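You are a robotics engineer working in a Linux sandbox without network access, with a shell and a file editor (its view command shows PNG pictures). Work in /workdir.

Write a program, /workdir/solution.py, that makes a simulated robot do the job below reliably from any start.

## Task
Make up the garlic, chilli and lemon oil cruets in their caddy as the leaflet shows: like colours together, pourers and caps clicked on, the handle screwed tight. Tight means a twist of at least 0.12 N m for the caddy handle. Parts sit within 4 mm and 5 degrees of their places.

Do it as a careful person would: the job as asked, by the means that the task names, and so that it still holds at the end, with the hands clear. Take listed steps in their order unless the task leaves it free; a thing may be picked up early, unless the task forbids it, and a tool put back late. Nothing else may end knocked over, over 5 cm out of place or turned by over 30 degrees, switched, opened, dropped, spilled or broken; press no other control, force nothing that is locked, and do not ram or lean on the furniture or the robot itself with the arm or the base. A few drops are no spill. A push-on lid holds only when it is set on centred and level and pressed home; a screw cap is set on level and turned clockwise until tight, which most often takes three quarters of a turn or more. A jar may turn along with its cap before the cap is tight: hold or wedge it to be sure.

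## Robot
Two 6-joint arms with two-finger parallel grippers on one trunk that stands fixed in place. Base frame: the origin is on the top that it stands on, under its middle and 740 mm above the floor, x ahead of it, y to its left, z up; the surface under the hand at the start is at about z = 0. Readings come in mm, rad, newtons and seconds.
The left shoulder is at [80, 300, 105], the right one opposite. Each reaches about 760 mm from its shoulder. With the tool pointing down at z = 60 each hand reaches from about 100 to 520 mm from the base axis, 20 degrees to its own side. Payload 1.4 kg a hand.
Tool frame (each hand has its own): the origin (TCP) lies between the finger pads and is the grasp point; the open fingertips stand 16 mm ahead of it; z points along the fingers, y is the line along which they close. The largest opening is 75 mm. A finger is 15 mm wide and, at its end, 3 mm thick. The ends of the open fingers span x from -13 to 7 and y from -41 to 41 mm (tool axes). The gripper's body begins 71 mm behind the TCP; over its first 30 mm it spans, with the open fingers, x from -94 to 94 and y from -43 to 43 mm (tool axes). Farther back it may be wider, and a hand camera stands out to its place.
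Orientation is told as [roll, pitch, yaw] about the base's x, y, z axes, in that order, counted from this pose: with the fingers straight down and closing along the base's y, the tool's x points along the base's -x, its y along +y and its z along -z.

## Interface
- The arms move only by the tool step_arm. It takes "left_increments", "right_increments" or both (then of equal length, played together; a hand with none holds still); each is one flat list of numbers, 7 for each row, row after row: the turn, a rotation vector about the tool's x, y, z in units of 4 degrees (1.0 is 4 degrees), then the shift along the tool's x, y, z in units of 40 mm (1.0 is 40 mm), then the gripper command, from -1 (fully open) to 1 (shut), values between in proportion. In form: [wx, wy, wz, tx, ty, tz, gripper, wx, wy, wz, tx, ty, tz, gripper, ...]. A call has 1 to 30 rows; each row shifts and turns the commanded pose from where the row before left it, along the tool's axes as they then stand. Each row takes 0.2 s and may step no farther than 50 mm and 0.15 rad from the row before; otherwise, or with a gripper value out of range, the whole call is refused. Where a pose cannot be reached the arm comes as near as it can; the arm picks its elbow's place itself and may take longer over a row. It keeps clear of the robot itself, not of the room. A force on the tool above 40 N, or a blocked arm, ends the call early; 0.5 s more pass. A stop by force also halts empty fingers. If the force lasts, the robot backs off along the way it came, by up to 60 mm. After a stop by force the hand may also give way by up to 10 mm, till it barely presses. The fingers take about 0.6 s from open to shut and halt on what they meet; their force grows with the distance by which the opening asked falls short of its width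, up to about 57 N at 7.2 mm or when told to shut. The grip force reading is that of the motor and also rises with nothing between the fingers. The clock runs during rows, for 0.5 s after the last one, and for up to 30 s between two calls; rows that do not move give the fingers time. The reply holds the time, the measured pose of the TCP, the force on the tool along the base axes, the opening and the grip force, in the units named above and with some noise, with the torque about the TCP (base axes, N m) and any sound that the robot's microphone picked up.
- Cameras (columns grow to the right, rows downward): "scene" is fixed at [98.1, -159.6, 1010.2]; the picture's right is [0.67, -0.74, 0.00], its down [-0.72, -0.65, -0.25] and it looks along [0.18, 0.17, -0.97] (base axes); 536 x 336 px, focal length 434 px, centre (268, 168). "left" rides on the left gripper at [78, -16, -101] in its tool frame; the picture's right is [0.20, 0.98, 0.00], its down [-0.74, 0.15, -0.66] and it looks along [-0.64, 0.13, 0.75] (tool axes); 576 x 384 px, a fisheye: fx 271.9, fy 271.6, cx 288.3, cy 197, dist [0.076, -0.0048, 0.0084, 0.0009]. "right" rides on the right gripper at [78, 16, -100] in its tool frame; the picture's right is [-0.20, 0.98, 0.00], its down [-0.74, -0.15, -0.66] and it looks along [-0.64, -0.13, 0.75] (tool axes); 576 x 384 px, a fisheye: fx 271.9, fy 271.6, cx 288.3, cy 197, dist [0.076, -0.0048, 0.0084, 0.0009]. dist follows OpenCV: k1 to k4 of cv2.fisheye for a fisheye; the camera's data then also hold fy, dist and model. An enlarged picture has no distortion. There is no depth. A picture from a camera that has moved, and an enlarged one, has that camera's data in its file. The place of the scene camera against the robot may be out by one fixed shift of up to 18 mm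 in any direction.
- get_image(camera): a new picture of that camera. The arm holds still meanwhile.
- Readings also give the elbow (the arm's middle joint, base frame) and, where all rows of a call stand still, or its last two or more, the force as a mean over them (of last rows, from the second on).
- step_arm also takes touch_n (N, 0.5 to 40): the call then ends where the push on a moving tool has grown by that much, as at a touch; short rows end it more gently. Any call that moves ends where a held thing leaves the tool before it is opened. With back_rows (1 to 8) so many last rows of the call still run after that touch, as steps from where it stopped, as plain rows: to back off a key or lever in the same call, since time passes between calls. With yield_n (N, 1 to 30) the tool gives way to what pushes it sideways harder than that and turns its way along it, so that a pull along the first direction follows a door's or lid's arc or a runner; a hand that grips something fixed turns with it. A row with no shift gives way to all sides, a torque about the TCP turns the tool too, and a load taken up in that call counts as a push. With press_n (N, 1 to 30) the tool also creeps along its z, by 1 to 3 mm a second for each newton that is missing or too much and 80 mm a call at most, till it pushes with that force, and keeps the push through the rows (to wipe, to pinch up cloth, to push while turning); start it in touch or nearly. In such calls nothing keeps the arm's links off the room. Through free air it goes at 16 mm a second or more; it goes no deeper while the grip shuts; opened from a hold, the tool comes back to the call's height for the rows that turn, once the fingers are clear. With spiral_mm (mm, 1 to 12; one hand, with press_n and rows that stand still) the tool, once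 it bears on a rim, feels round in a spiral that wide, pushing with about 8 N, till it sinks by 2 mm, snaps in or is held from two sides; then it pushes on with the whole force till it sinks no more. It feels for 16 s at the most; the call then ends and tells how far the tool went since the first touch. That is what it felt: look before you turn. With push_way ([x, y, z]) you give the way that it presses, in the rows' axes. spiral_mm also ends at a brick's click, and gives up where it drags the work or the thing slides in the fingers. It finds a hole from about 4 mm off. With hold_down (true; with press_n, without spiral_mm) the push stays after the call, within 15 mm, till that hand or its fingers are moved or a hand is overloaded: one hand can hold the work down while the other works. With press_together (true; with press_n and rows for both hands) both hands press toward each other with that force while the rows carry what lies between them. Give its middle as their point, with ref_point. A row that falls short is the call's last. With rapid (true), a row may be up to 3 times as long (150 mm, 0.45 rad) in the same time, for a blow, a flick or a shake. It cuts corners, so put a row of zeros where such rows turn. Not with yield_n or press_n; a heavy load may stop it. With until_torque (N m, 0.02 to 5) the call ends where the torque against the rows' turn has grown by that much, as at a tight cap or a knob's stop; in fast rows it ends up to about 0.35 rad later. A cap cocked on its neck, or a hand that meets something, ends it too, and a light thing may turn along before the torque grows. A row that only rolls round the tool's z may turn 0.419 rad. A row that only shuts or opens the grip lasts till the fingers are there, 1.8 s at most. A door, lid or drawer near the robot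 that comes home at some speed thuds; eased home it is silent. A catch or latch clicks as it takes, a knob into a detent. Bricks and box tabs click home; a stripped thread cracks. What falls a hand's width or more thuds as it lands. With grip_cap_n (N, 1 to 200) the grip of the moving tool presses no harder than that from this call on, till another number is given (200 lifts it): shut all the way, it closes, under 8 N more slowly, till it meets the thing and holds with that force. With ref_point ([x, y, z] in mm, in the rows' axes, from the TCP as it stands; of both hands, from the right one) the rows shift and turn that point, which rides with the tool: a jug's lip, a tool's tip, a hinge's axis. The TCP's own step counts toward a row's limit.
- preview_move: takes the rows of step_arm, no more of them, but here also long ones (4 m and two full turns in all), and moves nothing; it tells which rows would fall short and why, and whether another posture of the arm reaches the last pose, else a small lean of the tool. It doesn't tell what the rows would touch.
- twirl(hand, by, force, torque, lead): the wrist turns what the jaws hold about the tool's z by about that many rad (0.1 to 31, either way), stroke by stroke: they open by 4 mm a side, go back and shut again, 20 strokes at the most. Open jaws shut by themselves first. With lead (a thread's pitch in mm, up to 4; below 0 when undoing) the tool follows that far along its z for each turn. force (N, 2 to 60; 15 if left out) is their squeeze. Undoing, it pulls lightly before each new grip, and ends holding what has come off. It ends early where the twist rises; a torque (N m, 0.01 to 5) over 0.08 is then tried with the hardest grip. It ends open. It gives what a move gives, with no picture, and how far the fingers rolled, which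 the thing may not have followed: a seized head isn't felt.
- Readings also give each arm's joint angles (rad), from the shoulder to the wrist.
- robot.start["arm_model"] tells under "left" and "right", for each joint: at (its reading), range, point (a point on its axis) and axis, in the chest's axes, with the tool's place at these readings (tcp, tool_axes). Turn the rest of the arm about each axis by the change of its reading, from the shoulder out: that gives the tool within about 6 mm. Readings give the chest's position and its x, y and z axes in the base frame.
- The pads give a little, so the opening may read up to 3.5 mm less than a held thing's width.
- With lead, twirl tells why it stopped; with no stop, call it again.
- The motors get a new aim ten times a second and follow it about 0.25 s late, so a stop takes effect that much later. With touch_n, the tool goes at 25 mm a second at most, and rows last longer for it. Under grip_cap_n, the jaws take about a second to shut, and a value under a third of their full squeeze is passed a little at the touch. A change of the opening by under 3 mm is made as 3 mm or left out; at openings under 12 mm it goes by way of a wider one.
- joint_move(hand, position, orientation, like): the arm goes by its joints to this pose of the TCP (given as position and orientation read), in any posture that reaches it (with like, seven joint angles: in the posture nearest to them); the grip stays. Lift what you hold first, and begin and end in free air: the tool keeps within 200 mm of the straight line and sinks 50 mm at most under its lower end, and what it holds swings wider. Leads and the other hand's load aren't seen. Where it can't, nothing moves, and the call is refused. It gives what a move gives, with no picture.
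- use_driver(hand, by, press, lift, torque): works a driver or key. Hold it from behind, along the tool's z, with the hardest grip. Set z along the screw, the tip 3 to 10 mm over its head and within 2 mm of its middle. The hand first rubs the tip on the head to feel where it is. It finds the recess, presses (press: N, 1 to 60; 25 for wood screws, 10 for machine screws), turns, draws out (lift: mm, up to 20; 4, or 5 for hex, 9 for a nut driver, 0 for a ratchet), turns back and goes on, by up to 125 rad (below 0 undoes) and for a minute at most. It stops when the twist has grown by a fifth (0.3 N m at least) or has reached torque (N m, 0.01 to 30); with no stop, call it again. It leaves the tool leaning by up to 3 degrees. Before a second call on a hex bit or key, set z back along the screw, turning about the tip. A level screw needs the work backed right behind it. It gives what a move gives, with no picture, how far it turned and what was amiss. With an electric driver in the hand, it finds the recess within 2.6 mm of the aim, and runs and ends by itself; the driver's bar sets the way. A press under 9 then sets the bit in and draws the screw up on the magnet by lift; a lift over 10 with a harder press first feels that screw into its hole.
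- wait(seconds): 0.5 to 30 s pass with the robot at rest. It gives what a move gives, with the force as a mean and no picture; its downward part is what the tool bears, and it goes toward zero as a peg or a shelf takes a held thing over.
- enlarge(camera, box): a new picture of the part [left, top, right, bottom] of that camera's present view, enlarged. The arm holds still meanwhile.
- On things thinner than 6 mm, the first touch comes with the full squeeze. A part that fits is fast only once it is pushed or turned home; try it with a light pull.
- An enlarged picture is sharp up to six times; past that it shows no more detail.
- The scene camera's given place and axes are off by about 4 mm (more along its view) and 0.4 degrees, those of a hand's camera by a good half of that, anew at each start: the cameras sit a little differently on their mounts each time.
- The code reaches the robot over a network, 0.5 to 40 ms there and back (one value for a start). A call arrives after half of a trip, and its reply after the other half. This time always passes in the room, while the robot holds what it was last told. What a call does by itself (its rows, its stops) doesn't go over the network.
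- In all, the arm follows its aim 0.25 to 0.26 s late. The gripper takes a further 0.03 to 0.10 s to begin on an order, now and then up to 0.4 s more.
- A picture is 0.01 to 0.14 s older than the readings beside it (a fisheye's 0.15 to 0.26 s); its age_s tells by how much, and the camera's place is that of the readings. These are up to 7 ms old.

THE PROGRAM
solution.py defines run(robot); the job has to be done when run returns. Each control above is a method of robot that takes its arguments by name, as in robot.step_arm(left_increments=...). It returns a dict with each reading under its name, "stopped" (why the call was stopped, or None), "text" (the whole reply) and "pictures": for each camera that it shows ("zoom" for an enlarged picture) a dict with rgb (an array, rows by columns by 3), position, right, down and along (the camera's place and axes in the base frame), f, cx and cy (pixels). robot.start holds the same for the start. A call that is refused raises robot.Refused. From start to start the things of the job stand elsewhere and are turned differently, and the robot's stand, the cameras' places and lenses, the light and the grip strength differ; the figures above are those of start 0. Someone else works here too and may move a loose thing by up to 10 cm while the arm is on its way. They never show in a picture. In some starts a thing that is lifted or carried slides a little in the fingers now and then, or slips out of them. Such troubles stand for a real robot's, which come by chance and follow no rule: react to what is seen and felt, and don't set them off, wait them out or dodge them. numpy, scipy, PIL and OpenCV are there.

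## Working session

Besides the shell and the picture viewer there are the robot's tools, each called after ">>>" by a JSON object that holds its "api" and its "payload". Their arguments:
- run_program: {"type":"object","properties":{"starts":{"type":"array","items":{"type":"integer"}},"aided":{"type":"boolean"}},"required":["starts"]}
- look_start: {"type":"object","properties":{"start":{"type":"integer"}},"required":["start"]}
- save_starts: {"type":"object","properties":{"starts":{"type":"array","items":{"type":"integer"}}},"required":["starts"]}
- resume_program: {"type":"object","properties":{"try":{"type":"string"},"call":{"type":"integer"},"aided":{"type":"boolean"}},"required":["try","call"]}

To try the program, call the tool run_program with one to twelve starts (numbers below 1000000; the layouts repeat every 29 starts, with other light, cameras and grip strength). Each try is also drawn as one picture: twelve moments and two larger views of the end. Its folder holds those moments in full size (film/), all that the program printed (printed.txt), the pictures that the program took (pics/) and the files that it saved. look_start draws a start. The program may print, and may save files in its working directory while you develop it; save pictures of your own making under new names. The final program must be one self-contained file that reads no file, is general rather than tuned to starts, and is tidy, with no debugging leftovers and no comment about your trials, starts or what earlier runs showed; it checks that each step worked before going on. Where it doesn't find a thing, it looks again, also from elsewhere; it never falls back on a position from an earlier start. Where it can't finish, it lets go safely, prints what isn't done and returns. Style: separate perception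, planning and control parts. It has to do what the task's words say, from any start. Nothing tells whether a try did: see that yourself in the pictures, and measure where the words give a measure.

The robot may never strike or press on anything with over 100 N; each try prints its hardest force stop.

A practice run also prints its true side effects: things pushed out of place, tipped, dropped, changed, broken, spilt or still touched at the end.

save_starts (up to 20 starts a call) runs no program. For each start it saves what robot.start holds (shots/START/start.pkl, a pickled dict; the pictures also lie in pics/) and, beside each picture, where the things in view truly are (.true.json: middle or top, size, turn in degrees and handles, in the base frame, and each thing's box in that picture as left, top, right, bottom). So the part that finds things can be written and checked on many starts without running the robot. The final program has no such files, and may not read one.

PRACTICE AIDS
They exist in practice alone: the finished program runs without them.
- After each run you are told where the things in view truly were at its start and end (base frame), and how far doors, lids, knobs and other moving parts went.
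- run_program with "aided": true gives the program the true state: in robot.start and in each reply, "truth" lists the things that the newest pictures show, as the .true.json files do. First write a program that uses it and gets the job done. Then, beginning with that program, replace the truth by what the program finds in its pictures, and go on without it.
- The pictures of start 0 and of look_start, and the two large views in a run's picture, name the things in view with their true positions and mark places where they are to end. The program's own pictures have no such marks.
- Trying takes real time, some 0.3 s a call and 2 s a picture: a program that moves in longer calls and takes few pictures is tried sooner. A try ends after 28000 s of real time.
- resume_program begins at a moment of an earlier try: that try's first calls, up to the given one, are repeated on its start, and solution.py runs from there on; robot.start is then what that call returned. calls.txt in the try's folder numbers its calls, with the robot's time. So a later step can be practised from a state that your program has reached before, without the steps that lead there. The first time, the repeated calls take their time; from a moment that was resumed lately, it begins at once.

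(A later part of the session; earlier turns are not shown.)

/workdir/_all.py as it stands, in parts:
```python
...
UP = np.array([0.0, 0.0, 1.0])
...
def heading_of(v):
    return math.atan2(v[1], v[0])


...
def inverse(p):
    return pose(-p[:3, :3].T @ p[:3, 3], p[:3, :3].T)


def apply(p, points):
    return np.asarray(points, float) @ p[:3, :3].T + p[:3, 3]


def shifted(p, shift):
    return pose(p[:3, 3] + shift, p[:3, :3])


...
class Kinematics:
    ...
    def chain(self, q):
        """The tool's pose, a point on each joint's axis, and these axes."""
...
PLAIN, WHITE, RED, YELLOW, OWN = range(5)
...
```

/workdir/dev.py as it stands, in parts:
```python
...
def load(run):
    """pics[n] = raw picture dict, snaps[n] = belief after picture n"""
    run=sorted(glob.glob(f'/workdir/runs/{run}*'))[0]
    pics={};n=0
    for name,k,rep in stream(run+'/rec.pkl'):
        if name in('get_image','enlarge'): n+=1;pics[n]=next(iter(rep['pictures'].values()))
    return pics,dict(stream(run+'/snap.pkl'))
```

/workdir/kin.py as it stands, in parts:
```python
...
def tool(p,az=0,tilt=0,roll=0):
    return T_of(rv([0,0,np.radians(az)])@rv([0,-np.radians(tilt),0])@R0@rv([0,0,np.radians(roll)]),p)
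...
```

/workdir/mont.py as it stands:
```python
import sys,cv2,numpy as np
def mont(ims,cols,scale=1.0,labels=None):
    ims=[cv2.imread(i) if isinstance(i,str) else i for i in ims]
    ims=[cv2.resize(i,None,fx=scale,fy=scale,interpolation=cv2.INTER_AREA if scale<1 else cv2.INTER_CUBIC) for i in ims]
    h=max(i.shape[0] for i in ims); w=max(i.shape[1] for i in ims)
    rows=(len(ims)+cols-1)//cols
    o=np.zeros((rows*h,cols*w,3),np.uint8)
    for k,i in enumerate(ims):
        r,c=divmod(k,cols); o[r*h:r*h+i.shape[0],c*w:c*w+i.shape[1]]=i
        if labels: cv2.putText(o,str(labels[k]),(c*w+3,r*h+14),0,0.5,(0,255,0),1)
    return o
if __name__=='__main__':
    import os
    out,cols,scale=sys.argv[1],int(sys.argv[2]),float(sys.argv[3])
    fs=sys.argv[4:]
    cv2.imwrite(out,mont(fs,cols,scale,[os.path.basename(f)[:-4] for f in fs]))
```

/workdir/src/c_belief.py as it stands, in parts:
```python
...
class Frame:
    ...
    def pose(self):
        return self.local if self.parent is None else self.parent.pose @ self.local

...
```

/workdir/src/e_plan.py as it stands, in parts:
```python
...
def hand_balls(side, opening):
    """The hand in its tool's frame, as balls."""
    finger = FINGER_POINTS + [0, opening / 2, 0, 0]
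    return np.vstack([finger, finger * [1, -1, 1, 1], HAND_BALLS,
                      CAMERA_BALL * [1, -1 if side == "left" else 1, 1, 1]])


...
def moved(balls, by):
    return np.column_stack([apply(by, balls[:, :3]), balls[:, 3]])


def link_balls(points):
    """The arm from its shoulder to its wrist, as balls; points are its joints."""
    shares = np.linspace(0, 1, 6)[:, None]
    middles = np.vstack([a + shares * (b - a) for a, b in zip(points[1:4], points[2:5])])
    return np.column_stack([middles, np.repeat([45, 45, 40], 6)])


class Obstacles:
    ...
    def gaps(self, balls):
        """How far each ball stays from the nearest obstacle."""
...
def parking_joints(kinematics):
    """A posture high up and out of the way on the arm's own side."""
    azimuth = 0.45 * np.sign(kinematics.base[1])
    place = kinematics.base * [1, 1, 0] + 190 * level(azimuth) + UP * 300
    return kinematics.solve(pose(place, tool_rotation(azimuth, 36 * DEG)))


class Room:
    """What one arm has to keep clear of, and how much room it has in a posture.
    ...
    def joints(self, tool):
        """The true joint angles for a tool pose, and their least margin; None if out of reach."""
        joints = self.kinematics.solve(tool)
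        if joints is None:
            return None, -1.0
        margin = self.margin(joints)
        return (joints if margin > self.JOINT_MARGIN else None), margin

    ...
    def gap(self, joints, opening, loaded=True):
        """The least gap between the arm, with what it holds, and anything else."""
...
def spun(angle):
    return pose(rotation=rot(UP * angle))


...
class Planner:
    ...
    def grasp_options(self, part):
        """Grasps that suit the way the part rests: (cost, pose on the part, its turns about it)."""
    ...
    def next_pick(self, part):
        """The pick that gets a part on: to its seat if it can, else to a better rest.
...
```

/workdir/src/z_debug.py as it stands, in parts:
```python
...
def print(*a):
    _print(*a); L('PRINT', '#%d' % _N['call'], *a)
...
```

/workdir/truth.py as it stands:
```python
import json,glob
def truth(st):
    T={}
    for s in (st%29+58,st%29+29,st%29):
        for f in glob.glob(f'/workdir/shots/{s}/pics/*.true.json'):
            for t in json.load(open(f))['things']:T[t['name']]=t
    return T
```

```bash
cd /workdir && cat lg.sh dev.py ed.py && ls runs | tail -5 && grep -n "PRINT\|PLAN\|^==" runs/023_start5/log.txt | cut -c1-170 | head -40
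```

```text
#!/bin/bash
# lg.sh run 'from pattern' lines [grep filter]
f=$(ls -d runs/$1* | head -1)/log.txt
sed -n "/$2/,\$p" $f | grep -E "${4:-.}" | sed -E "s/\{'camera': '([lr])[a-z]*', 'box': /\1 /; s/, / /g; s/ +/ /g" | cut -c1-${W:-170} | head -$3
import glob,pickle,time,sys
exec(compile(''.join(open(f).read() for f in sorted(glob.glob('/workdir/src/[a-y]_*.py'))),'/workdir/_all.py','exec'))
open('/workdir/_all.py','w').write(''.join(open(f).read() for f in sorted(glob.glob('/workdir/src/[a-y]_*.py'))))
from truth import truth
from mont import mont
np.set_printoptions(precision=2,suppress=True,linewidth=200)
TN={'white cruet':'garlic oil cruet','red cruet':'chilli oil cruet','yellow cruet':'lemon oil cruet','white infuser':'garlic infuser','red infuser':'chilli infuser','yellow infuser':'lemon infuser','caddy':'cruet caddy','handle':'caddy handle','tray':'pourer tray',**{c+' pourer':c+' pourer' for c in('white','red','yellow')},**{c+' cap':c+' spout cap' for c in('white','red','yellow')}}
def overlay(view,rgb,parts=None,k=1.5,gain=1.4):
    im=cv2.resize(np.clip(rgb[...,::-1]*gain,0,255).astype(np.uint8),None,fx=k,fy=k,interpolation=cv2.INTER_CUBIC)
    for p in parts or view.belief.found_parts():
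        sp=inverse(view.tool.camera.pose)@p.pose;o,_=view.outline(p,sp)
        for u in (view.picture.project(apply(sp,o.points))+.5)*k: cv2.circle(im,tuple(np.round(u*4-2).astype(int)),3,(0,255,0),-1,shift=2)
    return im[::-1,::-1].copy()
def stream(f):
    with open(f,'rb') as h:
        while True:
            try: yield pickle.load(h)
            except Exception: return
def load(run):
    """pics[n] = raw picture dict, snaps[n] = belief after picture n"""
    run=sorted(glob.glob(f'/workdir/runs/{run}*'))[0]
    pics={};n=0
    for name,k,rep in stream(run+'/rec.pkl'):
        if name in('get_image','enlarge'): n+=1;pics[n]=next(iter(rep['pictures'].values()))
    return pics,dict(stream(run+'/snap.pkl'))
def sub(p,a,b):
    p='/workdir/src/'+[f for f in __import__('os').listdir('/workdir/src') if f.startswith(p+'_')][0]
    s=open(p).read(); assert s.count(a)==1,(p,s.count(a),a); open(p,'w').write(s.replace(a,b))
def cut(p,a,b,new):
    p='/workdir/src/'+[f for f in __import__('os').listdir('/workdir/src') if f.startswith(p+'_')][0]
    s=open(p).read(); i=s.index(a); j=s.index(b,i+1) if b else len(s); open(p,'w').write(s[:i]+new+s[j:])
022_start1
023_start2
023_start22
023_start30
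023_start5
67:== make_up ['white cruet'] cpu 13
68:== pick ['white cruet'] cpu 13
69:PLAN white cruet ('left', 'cost 0.0 tilt 20 open 68', None)
86:== close_on ['', 'white cruet'] cpu 14
89:== carry ['white cruet'] cpu 14
99:== insert ['', 'white cruet'] cpu 15
119:== release ['', 'white cruet'] cpu 15
126:== make_up ['red cruet'] cpu 16
127:== pick ['red cruet'] cpu 16
128:PLAN red cruet ('left', 'cost 0.0 tilt 20 open 68', None)
129:PRINT #47 Trying again: the left arm has no free path
130:== pick ['red cruet'] cpu 16
131:PLAN red cruet ('left', 'cost 0.0 tilt 20 open 68', None)
132:PRINT #47 Trying again: the left arm has no free path
133:== pick ['red cruet'] cpu 17
134:PLAN red cruet ('left', 'cost 0.0 tilt 20 open 68', None)
135:PRINT #47 Trying again: the left arm has no free path
136:== pick ['red cruet'] cpu 17
137:PLAN red cruet ('left', 'cost 0.0 tilt 20 open 68', None)
138:PRINT #47 Trying again: the left arm has no free path
139:== pick ['red cruet'] cpu 18
140:PLAN red cruet ('left', 'cost 0.0 tilt 20 open 68', None)
141:PRINT #47 Trying again: the left arm has no free path
142:== pick ['red cruet'] cpu 18
143:PLAN red cruet ('left', 'cost 0.0 tilt 20 open 68', None)
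144:PRINT #47 Trying again: the left arm has no free path
145:== pick ['red cruet'] cpu 19
146:PLAN red cruet ('left', 'cost 0.0 tilt 20 open 68', None)
147:PRINT #47 Trying again: the left arm has no free path
148:== pick ['red cruet'] cpu 19
149:PLAN red cruet ('left', 'cost 0.0 tilt 20 open 68', None)
150:PRINT #47 Trying again: the left arm has no free path
151:== pick ['red cruet'] cpu 20
152:PLAN red cruet ('left', 'cost 0.0 tilt 20 open 68', None)
153:PRINT #47 Trying again: the left arm has no free path
154:== pick ['red cruet'] cpu 20
155:PLAN red cruet ('left', 'cost 0.0 tilt 20 open 68', None)
156:PRINT #47 Trying again: the left arm has no free path
157:== pick ['red cruet'] cpu 21
158:PLAN red cruet ('left', 'cost 0.0 tilt 20 open 68', None)
```

```bash
cd /workdir && grep -n "PRINT\|PLAN" runs/023_start2/log.txt | cut -c1-150 | head -60; ls runs/023_start2/*.pkl | tr '\n' ' '
```

```text
58:PLAN white cruet ('left', 'cost 0.2 tilt 20 open 68', None)
115:PLAN red cruet ('left', 'cost 0.0 tilt 20 open 68', None)
169:PLAN yellow cruet ('left', 'cost 0.0 tilt 20 open 68', None)
228:PLAN white infuser ('right', 'cost 2.6 tilt 40 open 46', None)
234:PRINT #99 Trying again: the white infuser is not where it was
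255:PLAN white infuser ('right', 'cost 2.6 tilt 40 open 46', None)
303:PRINT #134 Trying again: the white infuser did not go in
336:PRINT #158 Trying again: the white infuser did not go in
378:PLAN red infuser ('left', 'cost 2.2 tilt 30 open 46', None)
445:PLAN yellow infuser ('right', 'cost 2.4 tilt 35 open 46', None)
513:PLAN white pourer ('left', 'cost 0.4 tilt 20 open 63', None)
591:PLAN red pourer ('right', 'cost 0.4 tilt 20 open 63', None)
660:PLAN yellow pourer ('left', 'cost 0.2 tilt 15 open 63', None)
661:PRINT #343 Trying again: the right arm has no free path
663:PLAN yellow pourer ('left', 'cost 0.2 tilt 15 open 63', None)
664:PRINT #343 Trying again: the right arm has no free path
666:PLAN yellow pourer ('left', 'cost 0.2 tilt 15 open 63', None)
667:PRINT #343 Trying again: the right arm has no free path
669:PLAN yellow pourer ('left', 'cost 0.2 tilt 15 open 63', None)
670:PRINT #343 Trying again: the right arm has no free path
672:PLAN yellow pourer ('left', 'cost 0.2 tilt 15 open 63', None)
673:PRINT #343 Trying again: the right arm has no free path
675:PLAN yellow pourer ('left', 'cost 0.2 tilt 15 open 63', None)
676:PRINT #343 Trying again: the right arm has no free path
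678:PLAN yellow pourer ('left', 'cost 0.2 tilt 15 open 63', None)
679:PRINT #343 Trying again: the right arm has no free path
681:PLAN yellow pourer ('left', 'cost 0.2 tilt 15 open 63', None)
682:PRINT #343 Trying again: the right arm has no free path
684:PLAN yellow pourer ('left', 'cost 0.2 tilt 15 open 63', None)
685:PRINT #343 Trying again: the right arm has no free path
687:PLAN yellow pourer ('left', 'cost 0.2 tilt 15 open 63', None)
688:PRINT #343 Trying again: the right arm has no free path
690:PLAN yellow pourer ('left', 'cost 0.2 tilt 15 open 63', None)
691:PRINT #343 Trying again: the right arm has no free path
693:PLAN yellow pourer ('left', 'cost 0.2 tilt 15 open 63', None)
694:PRINT #343 Trying again: the right arm has no free path
695:PRINT #343 Not done: the yellow pourer will not go to its place
696:PRINT #343 calls 343 pics 69 cpu 59
runs/023_start2/rec.pkl runs/023_start2/snap.pkl runs/023_start2/state_116.pkl runs/023_start2/state_134.pkl runs/023_start2/state_158.pkl runs/023_start2/state_16.pkl runs/023_start2/state_185.pkl runs/023_start2/state_198.pkl runs/023_start2/state_220.pkl runs/023_start2/state_234.pkl runs/023_start2/state_26.pkl runs/023_start2/state_262.pkl runs/023_start2/state_279.pkl runs/023_start2/state_305.pkl runs/023_start2/state_319.pkl runs/023_start2/state_343.pkl runs/023_start2/state_40.pkl runs/023_start2/state_50.pkl runs/023_start2/state_67.pkl runs/023_start2/state_77.pkl runs/023_start2/state_95.pkl runs/023_start2/state_99.pkl 
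```

```bash
cd /workdir && cat >> dev.py <<'EOF'
class _U(pickle.Unpickler):
    def persistent_load(s, n): return None if n == 'robot' else globals()[n]
    def find_class(s, m, n):
        return globals()[n] if n in globals() and isinstance(globals()[n], type) and not m.startswith(('numpy','builtins','collections')) else super().find_class(m, n)
def job_at(run, call):
    return _U(open(sorted(glob.glob(f'/workdir/runs/{run}*'))[0] + f'/state_{call}.pkl', 'rb')).load()
EOF
cat > t8.py <<'EOF'
exec(open('dev.py').read())
for run,call,side in (('023_start5',47,'left'),('023_start2',343,'right')):
    job=job_at(run,call); b=job.belief
    room=job.room(side); tool=b.tools[side]
    print(run,[p.name for p in b.parts.values() if not p.located])
    t=time.time()
    for i in range(100): g=room.gap(tool.joints,tool.opening)
    print('gap now',g,(time.time()-t)*10,'ms',np.degrees(tool.joints),tool.pose[:3,3],tool.opening)
    if side=='left':
        part=b.part('cruet',RED); plan=job.planner.next_pick(part); goal=room.joints(shifted(part.pose@plan.grasp,UP*plan.rise))[0]; op=plan.opening
    else: goal=parking_joints(tool.kinematics); op=tool.opening
    print('goal gap',room.gap(goal,max(op,tool.opening)),np.degrees(goal),room.kinematics.chain(goal)[0][:3,3])
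    for q in (tool.joints,goal):
        tp,pts,_=room.kinematics.chain(q)
        balls=np.vstack([moved(hand_balls(side,max(op,tool.opening)),tp),link_balls(pts)]); gs=room.things.gaps(balls); i=gs.argmin(); print(i,len(balls),balls[i],gs[i])
        for rise in (0,10,20,35,75,120):
            j,m=room.joints(shifted(tp,UP*rise)); print('  ',rise,'%.1f'%np.degrees(m), j is not None and room.gap(j,max(op,tool.opening)))
EOF
python3 t8.py
```

```text
023_start5 []
gap now 6.056659247082017 1.539764404296875 ms [26.05  8.98 99.78 51.1  93.19  7.86] [379.76 147.31 103.12] 64.1
goal gap 17.445629605066422 [  1.74  -3.92 102.81  61.1   90.69   1.6 ] [354.06 291.82 148.96]
100 252 [369.83 114.87  86.02   0.  ] 8.005672453274471
   0 39.6 8.005672453274428
   10 37.4 8.161325238561211
   20 35.1 11.349175340865273
   35 31.7 11.438770019290246
   75 22.3 33.563140357914556
   120 10.7 62.0
100 252 [354.28 257.85 131.95   0.  ] 17.445629605066422
   0 29.6 17.445629605066426
   10 27.3 23.38242689111908
   20 25.1 27.238634305496532
   35 21.6 32.43359808087506
   75 12.2 44.83860083317738
   120 0.3 False
023_start2 []
gap now 6.075704652682617 1.179196834564209 ms [79.48 18.3  74.1  66.66 90.88  4.28] [131.45  88.62 165.07] 58.6
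goal gap 61.900000000000006 [-25.78 -25.76  84.76  85.    90.    -0.  ] [ 231.08 -382.64  300.  ]
100 252 [159.7   81.65 147.77   0.  ] 6.075704652682617
   0 21.1 6.075704652682628
   10 18.5 8.286574957439242
   20 15.9 8.286574957439228
   35 11.9 8.2865749574392
   75 -1.4 False
   120 -57.3 False
234 252 [  78.01 -308.7   104.9    45.  ] 61.900000000000006
   0 2.8 61.900000000000006
   10 0.6 False
   20 -1.7 False
   35 -5.4 False
   75 -17.9 False
   120 -57.3 False
```

```bash
cd /workdir && sed -n 1,58p runs/023_start2/log.txt | grep -v "step" | cut -c1-150 | sed 's/  */ /g' | head -70; echo ......; sed -n 228,378p runs/023_start2/log.txt | sed -E 's/F=.*w=/w=/; s/  */ /g' | cut -c1-170 | grep -v " step" 
```

```text
#5 PIC 1 {'camera': 'left'}
 FIND caddy () False m0.36 t0.00 s0 v0.92; m0.41 t0.00 s0 v0.56; m0.39 t0.00 s0 v0.61; m0.36 t0.00 s0 v0.90; m0.36 t0.00 s0 v0.64; 
 FIND white pourer () True m0.91 t1.36 s1 v1.00; m0.57 t1.79 s1 v1.00; m0.46 t1.47 s0 v1.00; m0.57 t1.80 s1 v1.00; m0.91 t1.36 s1 v1.00; [ 257.8 -1
 FIND red pourer () True m0.86 t0.88 s0 v1.00; m0.86 t0.88 s0 v1.00; m0.85 t0.88 s0 v1.00; m0.41 t0.39 s0 v1.00; m0.86 t0.88 s0 v1.00; [ 260.6 -240
 FIND yellow pourer () True m0.84 t0.72 s0 v1.00; m0.33 t0.50 s0 v0.95; m0.38 t0.63 s0 v1.00; m0.28 t0.50 s0 v0.96; m0.84 t0.72 s0 v1.00; [257.8 -8
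 FIND white infuser () True m0.76 t1.47 s0 v1.00; m0.41 t1.77 s0 v0.97; m0.37 t1.80 s0 v1.00; m0.52 t1.34 s0 v1.00; m0.76 t1.47 s0 v1.00; [ 339.3 -
 FIND red infuser () True m0.75 t0.78 s0 v1.00; m0.37 t0.75 s0 v1.00; m0.41 t0.99 s0 v1.00; m0.75 t0.78 s0 v1.00; [335.7 -82.4 53.5]
 FIND yellow infuser () True m0.72 t0.83 s0 v1.00; m0.40 t0.88 s0 v1.00; m0.28 t0.37 s0 v0.82; m0.36 t0.60 s0 v1.00; m0.72 t0.83 s0 v1.00; [ 336.9 
 FIND white cruet () False m0.46 t1.25 s0 v0.96; m0.40 t1.27 s0 v1.00; m0.37 t1.54 s0 v1.00; m0.42 t1.26 s0 v1.00; 
 FIND red cruet () False m0.38 t1.00 s0 v1.00; m0.39 t1.00 s0 v1.00; m0.39 t1.00 s0 v1.00; m0.36 t0.99 s0 v1.00; 
 FIND yellow cruet () False m0.41 t0.95 s0 v0.89; m0.27 t0.29 s0 v0.98; 
 FIND white cap () True -(0.32) -(0.22) m0.55 t1.77 s0 v1.00; m0.83 t1.57 s0 v1.00; m0.83 t1.57 s0 v1.00; [191.9 -90.3 15. ]
 FIND red cap () True m0.98 t1.00 s0 v1.00; -(0.14) -(0.22) m0.98 t1.00 s0 v1.00; [ 192.9 -161. 15. ]
 FIND yellow cap () True m0.67 t0.99 s0 v1.00; -(0.22) m0.67 t0.99 s0 v1.00; [ 170.7 -234.5 15. ]
#7 PIC 2 {'camera': 'left'}
 white pourer seen m0.90 t1.36 s0 v1.00; d [2.27 0.25 1.44] at [ 260.4 -154.3 33. ] lean 0.0 true [ 262. -155. 33.] 0
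 red pourer seen m0.87 t0.90 s4 v1.00; d [ 1.22 0.33 -2.45] at [ 255.5 -245.9 33. ] lean 0.0 true [ 262. -233. 33.] 0
 yellow pourer seen m0.83 t0.74 s2 v1.00; d [-1.07 1.03 0.17] at [259.1 -87.2 33. ] lean 0.0 true [262. -77. 33.] 0
 white infuser seen m0.62 t1.25 s0 v0.54; m0.63 t1.15 s0 v0.56; d [-0.18 0.34 -0.07] at [ 339.7 -244.3 53.5] lean 0.0 true [ 340. -230. 54.] 
 red infuser seen m0.71 t0.77 s0 v1.00; m0.71 t0.78 s0 v1.00; d [-0.28 0.56 0.19] at [337. -90. 53.5] lean 0.0 true [340. -80. 54.] 0
 yellow infuser seen m0.71 t0.90 s0 v1.00; m0.71 t0.90 s0 v1.00; d [ 0.06 0.05 -0.03] at [ 337.5 -166.1 53.5] lean 0.0 true [ 340. -155. 54.]
 white cap seen m0.76 t1.65 s2 v1.00; d [-0.07 0.87 0.03] at [193. -94.5 15. ] lean 0.0 true [196. -85. 15.] 0
 red cap seen m0.96 t1.00 s1 v1.00; d [-0.08 0.24 -0.24] at [ 192.9 -165.6 15. ] lean 0.0 true [ 196. -155. 15.] 0
 yellow cap seen m0.77 t0.99 s1 v1.00; d [ 0.13 0.54 -0.18] at [ 169.4 -239. 15. ] lean 0.0 true [ 173. -227. 12.] 90
 FIND caddy () True m0.81 t0.95 s0 v1.00; m0.81 t0.95 s0 v1.00; m0.81 t0.95 s0 v1.00; m0.81 t0.95 s0 v1.00; m0.81 t0.95 s0 v1.00; m0.81 t0.95 s0 v1
 FIND white cruet () True m0.77 t0.82 s0 v0.97; m0.29 t1.71 s0 v0.82; m0.77 t0.82 s0 v0.97; [205.4 279.3 61.5]
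 FIND red cruet () True m0.77 t0.59 s0 v0.95; m0.27 t0.26 s0 v0.96; m0.77 t0.59 s0 v0.95; [316.2 273.2 61.5]
#9 PIC 3 {'camera': 'left'}
 caddy seen m0.73 t1.00 s5 v0.30; d [-12.89 24.02 -0.68] at [171.7 117.6 15. ] lean 0.0 true [183. 116. 15.] 0
 white cruet seen m0.49 t0.78 s2 v1.00; m0.64 t0.74 s2 v1.00; d [ 2.96 5.27 -0.66] at [194.8 294.1 61.4] lean 0.1 true [206. 289. 62.] 0
 red cruet seen m0.31 t0.18 s1 v1.00; m0.57 t0.24 s2 v1.00; d [ 2.45 5.87 -0.39] at [305.3 289.5 61.4] lean 0.1 true [318. 284. 62.] 0
 FIND handle () True m0.80 t1.00 s3 v1.00; m0.67 t1.00 s0 v1.00; m0.62 t1.00 s2 v1.00; m0.67 t1.00 s0 v1.00; m0.80 t1.00 s3 v1.00; [324.7 384.4 114
#11 PIC 4 {'camera': 'left'}
 handle seen m0.82 t1.00 s11 v1.00; d [-1.49 -4.1 -8.77] at [326.9 383.8 113.9] lean 0.3 true [337. 381. 114.] 0
#14 PIC 5 {'camera': 'left'}
 caddy seen m0.86 t0.99 s3 v0.38; d [ 0.68 4.28 -3.36] at [173.3 116.2 15.1] lean 0.0 true [183. 116. 15.] 0
 white cruet seen m0.70 t0.26 s8 v0.65; m0.82 t0.26 s1 v0.65; d [-1.49 -3.74 -0.46] at [195.4 290. 61.5] lean 0.2 true [206. 289. 62.] 0
 red cruet seen m0.64 t0.53 s6 v1.00; m0.73 t0.55 s0 v1.00; d [-1.14 -2.67 0.15] at [307.3 288.1 61.7] lean 0.1 true [318. 284. 62.] 0
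 handle seen m0.79 t1.00 s1 v0.73; d [-0.09 -0.44 -0.78] at [326. 384.9 114. ] lean 0.3 true [337. 381. 114.] 0
 FIND yellow cruet () True m0.71 t0.38 s0 v0.99; m0.31 t0.24 s0 v1.00; m0.32 t0.24 s0 v0.98; m0.71 t0.38 s0 v0.99; [221.3 388.3 61.5]
#16 PIC 6 {'camera': 'left'}
 white cruet seen m0.70 t0.37 s0 v0.60; m0.70 t0.37 s0 v0.59; d [-0.12 1.73 -0.68] at [195.3 291.5 61.6] lean 0.2 true [206. 289. 62.] 0
 red cruet seen m0.76 t0.61 s1 v1.00; d [-0.25 -0.67 -0.29] at [307.2 288.5 61.7] lean 0.1 true [318. 284. 62.] 0
 yellow cruet seen m0.70 t0.60 s1 v0.96; m0.71 t0.60 s0 v0.96; d [-0.65 0.4 0.6 ] at [220.9 388.5 61.6] lean 0.0 true [233. 386. 62.] 0
 handle seen m0.83 t1.00 s2 v1.00; d [-0.36 0.57 -0.09] at [325.5 385.3 114. ] lean 0.2 true [337. 381. 114.] 0
== make_up ['white cruet'] cpu 14
== pick ['white cruet'] cpu 14
PLAN white cruet ('left', 'cost 0.2 tilt 20 open 68', None)
......
PLAN white infuser ('right', 'cost 2.6 tilt 40 open 46', None)
#98 PIC 28 {'camera': 'right', 'box': [198, 0, 345, 147]}
 white infuser missing m0.28 t1.44 s2 v0.94; m0.27 t1.44 s2 v0.94; d [0. 0. 0.] at [ 333.7 -231. 53.4] lean 0.0 true [ 340. -230. 54.] 0
PRINT #99 Trying again: the white infuser is not where it was
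#101 PIC 29 {'camera': 'right'}
 white pourer seen m0.87 t1.32 s3 v1.00; d [18.51 -7.13 2.59] at [ 254.1 -153.2 33.2] lean 0.1 true [ 262. -155. 33.] 0
 red pourer seen m0.91 t0.93 s7 v1.00; d [ 4.4 1.23 -2.97] at [ 255.9 -232.7 33. ] lean 0.1 true [ 262. -233. 33.] 0
 yellow pourer seen m0.88 t0.76 s3 v0.90; d [-2.11 0.53 1.15] at [254.5 -75.4 32.9] lean 0.1 true [262. -77. 33.] 0
 red infuser seen m0.80 t0.86 s2 v0.92; d [ 0.7 -0.18 -1.23] at [333.3 -77.6 53.3] lean 1.2 true [340. -80. 54.] 0
 yellow infuser seen m0.73 t0.84 s1 v0.78; d [ 0.04 -0.35 0.39] at [ 334. -152.5 53.4] lean 0.1 true [ 340. -155. 54.] 0
 red cap seen m0.97 t1.00 s1 v1.00; d [-0.27 0.55 -0.01] at [ 188. -155.5 14.9] lean 0.0 true [ 196. -155. 15.] 0
 yellow cap seen m0.54 t1.00 s1 v1.00; m0.58 t1.00 s0 v1.00; d [ 0.09 -0.44 0.2 ] at [ 166.1 -229.2 15. ] lean 0.0 true [ 173. -227. 12.] 90
 tray seen m0.86 t1.00 s0 v0.66; d [ 0.08 0.23 -0.09] at [ 264.2 -155.3 4.9] lean 0.0 true [ 270. -155. 13.] 0
 FIND white infuser () True m0.72 t1.72 s0 v0.92; m0.28 t1.60 s0 v0.98; m0.42 t1.47 s0 v1.00; m0.36 t1.36 s0 v0.97; m0.72 t1.72 s0 v0.92; [ 337.4 -230.4 52.3]
#103 PIC 30 {'camera': 'right'}
 white pourer seen m0.33 t1.71 s7 v0.43; m0.93 t1.86 s6 v0.31; d [-8.54 14.12 -1.35] at [ 252.4 -144.6 33. ] lean 0.0 true [ 262. -155. 33.] 0
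 red pourer seen m0.81 t0.92 s11 v1.00; d [-4.69 9.54 -1.71] at [ 259.9 -231.4 33.1] lean 0.1 true [ 262. -233. 33.] 0
 white infuser seen m0.72 t1.40 s3 v0.93; d [-1.6 -0.94 0.5 ] at [ 339.4 -227.2 53. ] lean 0.0 true [ 340. -230. 54.] 0
 yellow infuser seen m0.75 t0.89 s3 v0.88; d [ 0.98 -0.74 -0.13] at [ 337.2 -151.1 53.3] lean 0.0 true [ 340. -155. 54.] 0
 yellow cap missing m0.30 t0.94 s1 v0.44; m0.35 t0.73 s1 v0.50; d [0. 0. 0.] at [ 170.3 -228.4 15. ] lean 0.0 true [ 173. -227. 12.] 90
 tray seen m0.88 t1.00 s0 v0.33; d [ 0.07 0.02 -0.01] at [ 267.8 -153.3 4.9] lean 0.1 true [ 270. -155. 13.] 0
== pick ['white infuser'] cpu 29
PLAN white infuser ('right', 'cost 2.6 tilt 40 open 46', None)
#105 PIC 31 {'camera': 'right', 'box': [190, 0, 345, 155]}
 white infuser seen m0.78 t1.22 s5 v0.94; d [-1.18 4.53 1.86] at [ 339.1 -225.9 53.5] lean 0.1 true [ 340. -230. 54.] 0
#109 PIC 32 {'camera': 'right', 'box': [184, 0, 370, 186]}
 white infuser seen m0.78 t0.95 s1 v0.92; d [0.16 0.94 0.36] at [ 339.3 -225.8 53.5] lean 0.1 true [ 340. -230. 54.] 0
 tray seen m0.86 t1.00 s0 v0.15; d [-0.15 -0.05 -0.01] at [ 268.5 -152.7 4.9] lean 0.1 true [ 270. -155. 13.] 0
#113 PIC 33 {'camera': 'right', 'box': [172, 0, 389, 217]}
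 white infuser seen m0.75 t0.88 s3 v0.92; d [-0.15 1.12 -0.06] at [ 339.5 -225.7 53.5] lean 0.1 true [ 340. -230. 54.] 0
 tray seen m0.84 t1.00 s0 v0.17; d [0.04 0.11 0.03] at [ 268.6 -152.6 4.9] lean 0.1 true [ 270. -155. 13.] 0
== close_on ['', 'white infuser'] cpu 32
== carry ['white infuser'] cpu 32
#118 PIC 34 {'camera': 'right'}
 white infuser seen m0.81 t0.48 s2 v0.85; d [ 0.55 -0.69 -0. ] at [174.2 170.5 197.5] lean 0.9 true [189. 171. 187.] 2
 handle seen m0.73 t1.00 s2 v0.67; d [-7.55 3.91 5.6 ] at [325.7 388. 113.8] lean 0.3 true [337. 381. 114.] 0
== insert ['', 'white infuser'] cpu 33
#121 PIC 35 {'camera': 'right', 'box': [165, 0, 385, 220]}
 white cruet seen m0.65 t0.34 s1 v0.20; m0.74 t0.29 s1 v0.21; d [-0.24 1.28 0.71] at [175.3 172.5 72.1] lean 0.4 true [184. 169. 72.] 0
 white infuser seen m0.86 t0.50 s1 v0.85; d [-0.06 -0.09 0.11] at [175.5 172.4 185.9] lean 0.4 true [185. 175. 179.] 1
 REL white infuser off [ 0.34 -0.21 91.85] lean 0.3 sig [1.21 0.36 1.2 ]
#126 PIC 36 {'camera': 'right', 'box': [164, 0, 384, 220]}
 white cruet seen m0.71 t0.29 s1 v0.19; m0.48 t0.92 s2 v0.22; d [ 0.15 -0.89 1.06] at [175.3 172.5 72.1] lean 0.4 true [184. 169. 72.] 0
 white infuser seen m0.85 t0.51 s0 v0.85; d [-0.03 -0.03 0.03] at [174.7 174.5 184.4] lean 0.7 true [185. 176. 178.] 1
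 REL white infuser off [-0.3 2.71 90.34] lean 1.1 sig [0.96 0.28 0.94]
PRINT #134 Trying again: the white infuser did not go in
== carry ['white infuser'] cpu 33
== insert ['', 'white infuser'] cpu 33
#140 PIC 37 {'camera': 'right', 'box': [164, 0, 384, 220]}
 white cruet seen m0.71 t0.35 s1 v0.20; m0.35 t1.03 s8 v0.33; d [-0.57 -0.93 1.64] at [175.4 172.5 72.1] lean 0.4 true [184. 169. 72.] 0
 white infuser seen m0.86 t0.54 s0 v0.85; d [-0.02 -0.01 0.02] at [176.7 175.9 183.5] lean 0.3 true [186. 176. 179.] 0
 REL white infuser off [ 1.41 3.23 89.41] lean 0.3 sig [0.96 0.29 0.97]
#142 PIC 38 {'camera': 'right', 'box': [165, 0, 385, 220]}
 white cruet seen m0.72 t0.31 s1 v0.21; d [-0.11 -0.37 0.87] at [175.4 172.6 72.1] lean 0.4 true [184. 169. 72.] 0
 white infuser seen m0.85 t0.56 s0 v0.85; d [-0.01 -0.02 -0.01] at [176.4 174.3 182.7] lean 0.3 true [185. 174. 179.] 0
 REL white infuser off [ 1.14 1.64 88.58] lean 0.3 sig [0.79 0.25 0.75]
PRINT #158 Trying again: the white infuser did not go in
== carry ['white infuser'] cpu 34
== insert ['', 'white infuser'] cpu 34
#162 PIC 39 {'camera': 'right', 'box': [165, 0, 385, 220]}
 white cruet seen m0.79 t0.30 s2 v0.21; d [-1. -1.28 2.53] at [175.4 172.6 72.1] lean 0.5 true [184. 169. 72.] 0
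 white infuser seen m0.85 t0.54 s0 v0.85; d [ 0. 0.09 -0. ] at [176.6 174.8 181.4] lean 0.3 true [185. 173. 179.] 0
 REL white infuser off [ 1.14 2.15 87.24] lean 0.1 sig [0.88 0.27 0.9 ]
#164 PIC 40 {'camera': 'right', 'box': [165, 0, 385, 220]}
 white cruet seen m0.74 t0.29 s1 v0.22; d [ 0.3 -0.2 0.04] at [175.4 172.6 72.1] lean 0.5 true [184. 169. 72.] 0
 white infuser seen m0.85 t0.55 s0 v0.85; d [-0.01 0.03 0. ] at [176.1 174. 181.8] lean 0.3 true [184. 172. 179.] 0
 REL white infuser off [ 0.58 1.41 87.66] lean 0.2 sig [0.73 0.23 0.69]
== release ['', 'white infuser'] cpu 35
#185 PIC 41 {'camera': 'right', 'box': [183, 0, 363, 180]}
 white cruet seen m0.88 t0.49 s4 v0.66; d [-1.62 -0.18 3.65] at [175.4 172.6 72.1] lean 0.5 true [184. 169. 72.] 0
 white infuser seen m0.90 t0.42 s0 v0.90; d [0.53 0.44 0.01] at [176.1 173.1 94.2] lean 0.7 true [184. 170. 94.] 0
 REL white infuser off [0.4 0.19 0.08] lean 0.2 sig [0.54 0.34 0.45]
== make_up ['red infuser'] cpu 35
== pick ['red infuser'] cpu 35
PLAN red infuser ('left', 'cost 2.2 tilt 30 open 46', None)
```

```bash
cd /workdir && grep -n "PRINT\|PLAN" runs/023_start22/log.txt | cut -c1-150 | tail -22; grep -n "yellow cap" runs/023_start22/log.txt | sed 's/  */ /g' | cut -c1-200
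```

```text
45:PLAN white cruet ('right', 'cost 0.0 tilt 20 open 68', None)
114:PLAN red cruet ('left', 'cost 0.0 tilt 20 open 68', None)
172:PLAN yellow cruet ('left', 'cost 0.0 tilt 20 open 68', None)
239:PLAN white infuser ('right', 'cost 2.6 tilt 40 open 46', None)
303:PLAN red infuser ('right', 'cost 2.2 tilt 30 open 46', None)
359:PLAN yellow infuser ('right', 'cost 2.4 tilt 35 open 46', None)
421:PLAN white pourer ('right', 'cost 0.4 tilt 20 open 63', None)
496:PLAN red pourer ('right', 'cost 0.2 tilt 15 open 63', None)
565:PLAN yellow pourer ('right', 'cost 0.3 tilt 15 open 63', None)
634:PLAN white cap ('right', 'cost 0.5 tilt 25 open 32', None)
712:PLAN red cap ('right', 'cost 0.2 tilt 20 open 32', None)
771:PLAN yellow cap ('right', 'cost 1.7 tilt 25 open 27', None)
777:PRINT #401 Trying again: the yellow cap is not where it was
793:PLAN yellow cap None
794:PRINT #407 Not done: there is no way to take the yellow cap
795:PRINT #407 calls 407 pics 84 cpu 68
18: FIND yellow cap () True m0.68 t0.90 s0 v1.00; -(0.26) -(0.26) m0.68 t0.90 s0 v1.00; [ 214.8 -519.3 15. ]
32: yellow cap seen m0.58 t0.99 s4 v1.00; m0.61 t1.00 s0 v1.00; d [ 1.4 -3.16 -0.47] at [ 215.7 -522.9 14.8] lean 0.0 true [ 219. -520. 11.] 90
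143: yellow cap seen m0.52 t0.82 s1 v1.00; m0.57 t0.83 s0 v1.00; d [ 0.4 -0.04 0.12] at [ 213.4 -522. 14.9] lean 0.0 true [ 219. -520. 11.] 90
769:== make_up ['yellow cap'] cpu 48
770:== pick ['yellow cap'] cpu 48
771:PLAN yellow cap ('right', 'cost 1.7 tilt 25 open 27', None)
775: yellow cap missing m0.16 t0.62 s5 v1.00; m0.27 t0.62 s1 v1.00; d [0. 0. 0.] at [ 211.9 -521.8 14.9] lean 0.0 true [ 219. -520. 11.] 90
777:PRINT #401 Trying again: the yellow cap is not where it was
781: FIND yellow cap () True m0.81 t0.97 s0 v1.00; m0.59 t0.83 s0 v1.00; m0.23 t0.39 s0 v1.00; m0.81 t0.97 s0 v1.00; [ 212.8 -523.5 13.2]
784: yellow cap missing m0.48 t0.97 s1 v1.00; m0.50 t0.98 s0 v1.00; d [0. 0. 0.] at [ 212.8 -523.5 13.2] lean 0.0 true [ 219. -520. 11.] 90
786: FIND yellow cap () False m0.49 t0.95 s0 v1.00; m0.38 t0.77 s0 v1.00; m0.29 t0.57 s0 v1.00; m0.23 t0.41 s0 v1.00; 
787: FIND yellow cap (True,) True m0.93 t0.98 s0 v1.00; m0.93 t0.96 s1 v1.00; m0.86 t0.97 s0 v1.00; m0.85 t0.96 s1 v1.00; m0.92 t0.98 s5 v1.00; m0.93 t0.98 s0 v1.00; [ 212.7 -525.4 10.2]
790: yellow cap seen m0.93 t0.99 s0 v1.00; d [ 0.52 0.13 -0.18] at [ 212.7 -525.5 10. ] lean 90.0 true [ 219. -520. 11.] 90
792:== pick ['yellow cap'] cpu 55
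793:PLAN yellow cap None
794:PRINT #407 Not done: there is no way to take the yellow cap
```

```bash
cd /workdir && cat t7.py | head -40; ls runs/023_start22/state_4*.pkl; cat > t9.py <<'EOF'
exec(open('dev.py').read())
job=job_at('023_start22',407); b=job.belief; pl=job.planner
part=b.part('cap',YELLOW)
print(part.pose, b.tray.pose[:3,3], np.degrees(heading_of(b.tray.pose[:3,0])), apply(inverse(b.tray.pose),part.middle))
for side in ('right',):
    room=Room(b,side,[],alone=True)
    for cost,grasp,turns in pl.grasp_options(part):
        tool=part.pose@spun(turns[0])@grasp
        out=[]
        for up in (0,10,25,45):
            j,m=room.joints(shifted(tool,UP*up)); out.append('%.0f/%s'%(np.degrees(m), '-' if j is None else '%.1f'%room.gap(j,27,False)))
        print('%.0f'%np.degrees(np.arctan2(-grasp[2,0],-grasp[2,2])),cost,out)
EOF
python3 t9.py
```

```text
from t2 import *
for st in eval(sys.argv[1]):
    B=fake(st);PL=Planner(B)
    for s in SIDES:park(B,s)
    for p in B.parts.values():
        if p.kind in HANDLING and p.kind!='handle' and p.upright: B.put(p,*B.seat_of(p))
    p=B.part('cap',YELLOW);print(st,p.middle,'head',np.degrees(heading_of(p.pose[:3,2])).round(),'tray',B.tray.middle)
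    room=Room(B,'right',alone=True);o=[]
    for cost,g,turns in list(PL.grasp_options(p))[::2]:
        T=p.pose@spun(turns[0])@g;r=[]
        for up in (0,45):
            q=room.kinematics.solve(shifted(T,UP*up));r.append('m%.0f g%.1f'%(np.degrees(room.margin(q)),room.gap(q,27,False)))
        o.append('%.0f: %s'%(tilt(g),' '.join(r)))
    print('   ',' | '.join(o))
    print('   spots',[s.round().tolist() for s in itertools.islice(PL.free_spots(p),5)])
    rests=PL.useful_rests(p,map(pose,itertools.islice(PL.free_spots(p),12)),None,4)
    turns=PL.useful_rests(p,PL.lying_poses(p),rests,8)
    print('   turns',[(round(r.cost,1),r.pose[:2,3].round().tolist(),round(np.degrees(heading_of(r.pose[:3,2])))) for r in turns])
runs/023_start22/state_401.pkl
runs/023_start22/state_47.pklTraceback (most recent call last):
  File "/workdir/t9.py", line 2, in <module>
    job=job_at('023_start22',407); b=job.belief; pl=job.planner
  File "<string>", line 31, in job_at
FileNotFoundError: [Errno 2] No such file or directory: '/workdir/runs/023_start22/state_407.pkl'
```

```bash
cd /workdir && ls runs/023_start22/ov | tail -7; python3 mont.py m.png 3 0.6 runs/023_start22/ov/08[0-4].jpg runs/023_start22/ov/079.jpg
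```

```text
078.jpg
079.jpg
080.jpg
081.jpg
082.jpg
083.jpg
084.jpg
```

View /workdir/m.png

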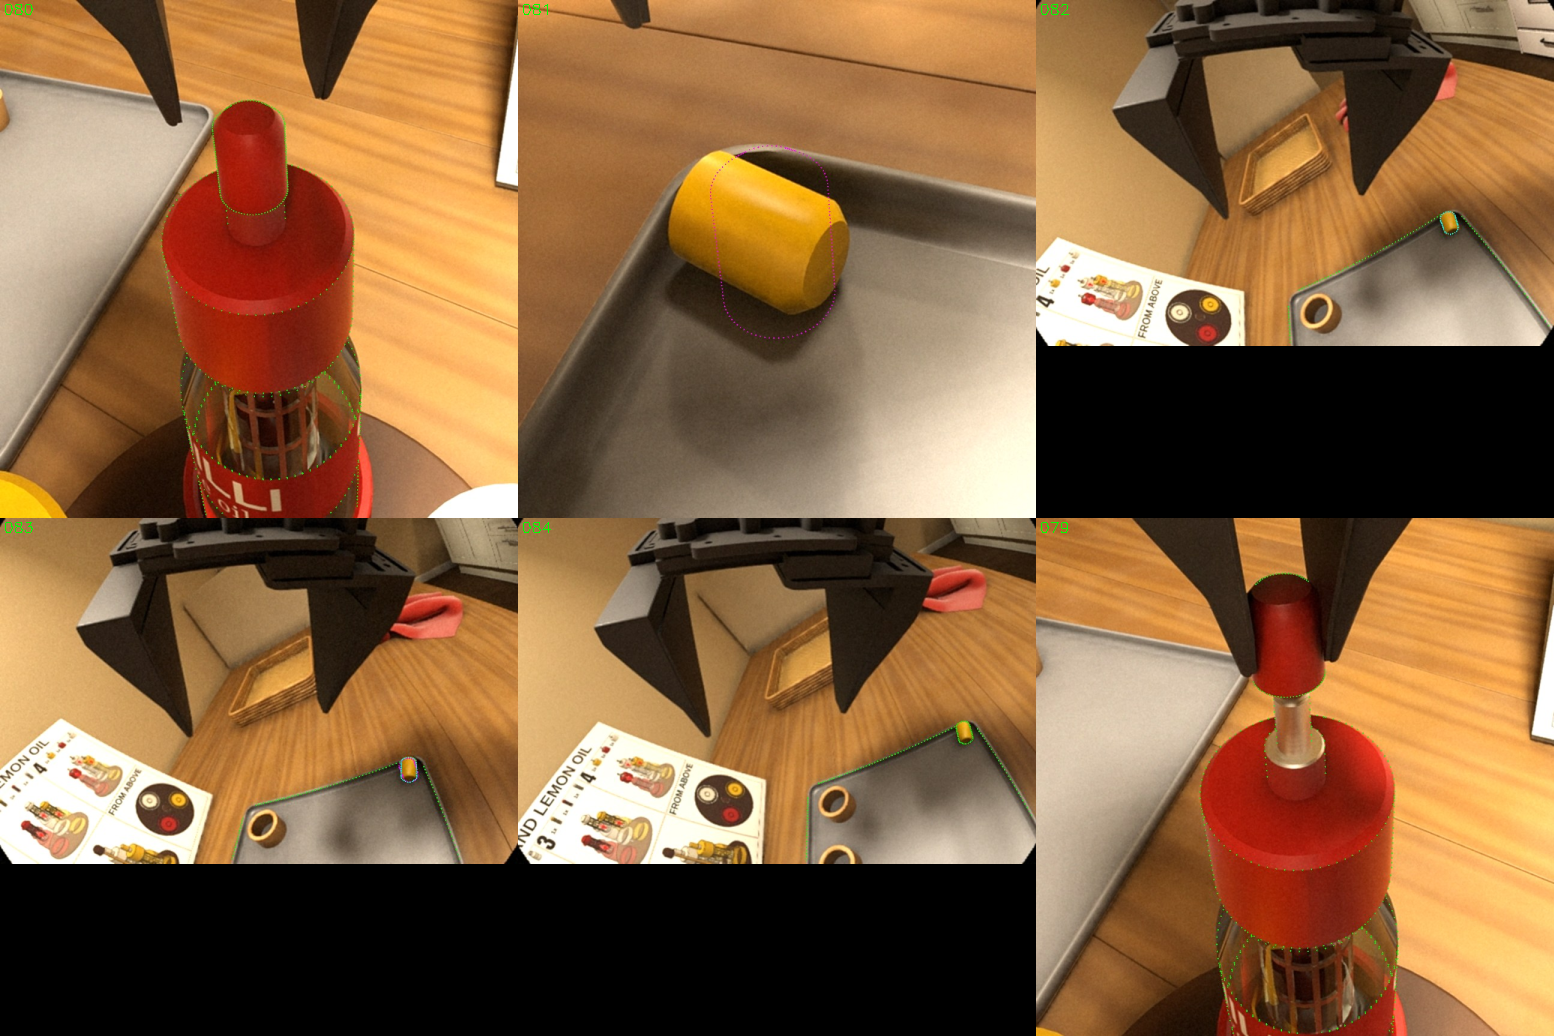

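```bash
cd /workdir && cat t2.py; cat truth.py
```

```text
from dev import *
def fake(st,flip=0):
    S=pickle.load(open(f'shots/{st}/start.pkl','rb'));B=Belief(S);T=truth(st)
    for p in B.parts.values():
        n=TN.get(p.name)
        if n not in T or p.kind=='tray': continue
        t=T[n];c=np.array(t['centre'])
        if p.kind=='caddy':W=pose(c*[1,1,0],rot(UP*(t['yaw']+90)*DEG))
        elif t['tilt']>45:W=lying_pose('cap',c*[1,1,0]+UP*(4 if c[2]>10 else 0),(t['yaw']+flip)*DEG)
        else:W=pose([*c[:2],4])
        B.put(p,None,W);p.known=p.found=True
    B.place_trays()
    return B
def park(B,side):
    t=B.tools[side];t.set_reading(t.kinematics.chain(parking_joints(t.kinematics))[0])
def tilt(g): return np.degrees(np.arctan2(g[2,0]*-1,-g[2,2]))
if __name__=='__main__':
  for st in eval(sys.argv[1]):
    B=fake(st,float(sys.argv[2]) if len(sys.argv)>2 else 0);PL=Planner(B);out=[];t0=time.time()
    for s in SIDES:park(B,s)
    for k in('cruet','infuser','pourer','cap','handle'):
        for c in (COLOURS if k!='handle' else [PLAIN]):
          p=B.part(k,c);sup,loc=B.seat_of(p)
          if len(sys.argv)>3 and p.upright: B.put(p,sup,loc);continue
          for n in range(4):
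            pk=PL.next_pick(p)
            if pk is None: out.append(p.name+' NONE');break
            t=B.tools[pk.side];room=Room(B,pk.side);q=room.joints(shifted(p.pose@pk.grasp,UP*pk.rise))[0];pa=room.path(q,pk.opening)
            t.set_reading(shifted(p.pose@pk.grasp,UP*30));B.put(p,t,inverse(pk.grasp));room=Room(B,pk.side)
            pl=PL.placing(room,p,pk.grasp,pk.rests);q=room.joints(pl.way[-1])[0];pb=room.path(q,HANDLING[k].width)
            s='%s%s:%s%.0f/%.0f%s%s'%(p.name[0],k[:2],pk.side[0],tilt(pk.grasp),pk.cost,'X' if pa is None else '','Y' if pb is None else '')
            if k=='handle': s+=' str%s'%np.degrees(PL.stroke(Room(B,pk.side,[p]),pl.way[0],B.caddy.middle)).round()
            park(B,pk.side)
            if pk.rests is None: out.append(s);break
            e=pl.way[0]@inverse(pk.grasp);out.append(s+'>%s l%.0f'%(e[:2,3].round(),np.degrees(lean_of(e))))
            B.put(p,None,pose([*e[:2,3],B.floor_heights(e[None,:3,3])[0]]) if lean_of(e)<.5 else e)
          B.put(p,sup,loc)
    print(st,'%.0fs'%(time.time()-t0),' '.join(out),flush=True)
import json,glob
def truth(st):
    T={}
    for s in (st%29+58,st%29+29,st%29):
        for f in glob.glob(f'/workdir/shots/{s}/pics/*.true.json'):
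            for t in json.load(open(f))['things']:T[t['name']]=t
    return T
```

```bash
cd /workdir && grep -h "REL" runs/023_*/log.txt | awk '{k=$3; $1="";$2="";$3=""; print k, $0}' | sed 's/.*\(cruet\|infuser\|pourer\|cap\) .*off/\1/; s/  */ /g' | sort -s -k1,1 | awk '{c[$1]++; if(c[$1]<=14) print}' | cut -c1-100
```

```text
cap [-0.87 0.28 24.09] lean 0.5 sig [0.34 0.42 0.39]
cap [ 0.86 -0.92 20.49] lean 0.6 sig [0.31 0.38 0.36]
cap [0.04 0.02 0.21] lean 0.0 sig [0.14 0.16 0.22]
cap [ 0.57 0.63 23.74] lean 0.6 sig [0.49 0.39 0.56]
cap [ 0.33 0.49 20.85] lean 0.6 sig [0.41 0.33 0.48]
cap [0.05 0.03 0.24] lean 0.0 sig [0.16 0.15 0.25]
cruet [ 0.05 0.48 23.3 ] lean 0.8 sig [0.38 0.31 0.38]
cruet [-0.32 -0.11 19.12] lean 0.2 sig [0.35 0.27 0.36]
cruet [-0.1 0.53 0.41] lean 0.3 sig [0.4 0.33 0.41]
cruet [ 0.13 0.6 23.07] lean 0.1 sig [0.44 0.24 0.41]
cruet [ 0.26 0.02 21.2 ] lean 0.2 sig [0.39 0.2 0.36]
cruet [0.02 0.12 0.78] lean 0.6 sig [0.45 0.26 0.46]
cruet [-0.89 -0.54 21.63] lean 0.1 sig [0.32 0.35 0.38]
cruet [ 0.76 0.61 21.6 ] lean 0.0 sig [0.29 0.31 0.34]
cruet [0.04 0.39 0.2 ] lean 0.3 sig [0.35 0.38 0.46]
cruet [ 1.05 0.73 23.12] lean 0.8 sig [0.31 0.37 0.38]
cruet [ 0.35 0.37 20.27] lean 0.6 sig [0.27 0.33 0.34]
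cruet [ 0.16 -0.07 0.66] lean 0.1 sig [0.33 0.39 0.43]
cruet [-0.86 -0.18 20.73] lean 0.5 sig [0.43 0.32 0.48]
cruet [-0.85 -0.18 20.65] lean 0.5 sig [0.37 0.26 0.39]
infuser [ 0.34 -0.21 91.85] lean 0.3 sig [1.21 0.36 1.2 ]
infuser [-0.3 2.71 90.34] lean 1.1 sig [0.96 0.28 0.94]
infuser [ 1.41 3.23 89.41] lean 0.3 sig [0.96 0.29 0.97]
infuser [ 1.14 1.64 88.58] lean 0.3 sig [0.79 0.25 0.75]
infuser [ 1.14 2.15 87.24] lean 0.1 sig [0.88 0.27 0.9 ]
infuser [ 0.58 1.41 87.66] lean 0.2 sig [0.73 0.23 0.69]
infuser [0.4 0.19 0.08] lean 0.2 sig [0.54 0.34 0.45]
infuser [-0.15 1.91 92.7 ] lean 0.6 sig [0.48 0.4 0.62]
infuser [ 0.66 1.02 89.47] lean 0.7 sig [0.43 0.37 0.56]
infuser [ 0.62 0.25 -0.52] lean 0.5 sig [0.41 0.37 0.52]
infuser [-0.44 1.44 90.2 ] lean 0.9 sig [0.7 0.38 0.75]
infuser [-0.83 0.57 89.65] lean 0.2 sig [0.69 0.38 0.75]
infuser [0.45 0.46 0.49] lean 0.3 sig [0.51 0.36 0.56]
infuser [-0.51 -0.5 91.57] lean 0.0 sig [1.16 0.92 0.99]
pourer [ 0.1 0.87 33.31] lean 0.2 sig [0.29 0.34 0.41]
pourer [ 0.13 0.84 18.99] lean 0.3 sig [0.25 0.31 0.38]
pourer [ 0.06 -0.11 0.12] lean 0.1 sig [0.15 0.16 0.24]
pourer [-0.46 1.43 33.78] lean 0.3 sig [0.75 0.35 0.84]
pourer [-0.8 0.25 19.51] lean 0.6 sig [0.58 0.26 0.67]
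pourer [0.04 0.07 0.04] lean 0.1 sig [0.18 0.16 0.27]
pourer [-0.36 -0.36 33.47] lean 0.7 sig [0.35 0.3 0.4 ]
pourer [ 0.07 0.61 17.87] lean 0.6 sig [0.3 0.25 0.38]
pourer [ 0.12 -0.02 0.21] lean 0.1 sig [0.16 0.15 0.25]
pourer [-0.72 0.04 31.96] lean 0.4 sig [0.46 0.55 0.85]
pourer [ 0.57 1.08 19.09] lean 0.4 sig [0.36 0.43 0.7 ]
pourer [0.07 0.1 0.07] lean 0.1 sig [0.17 0.17 0.3 ]
pourer [ 0.01 0.15 34.5 ] lean 0.3 sig [0.39 0.26 0.46]
pourer [ 0.04 0.3 18.41] lean 0.2 sig [0.34 0.21 0.43]
```

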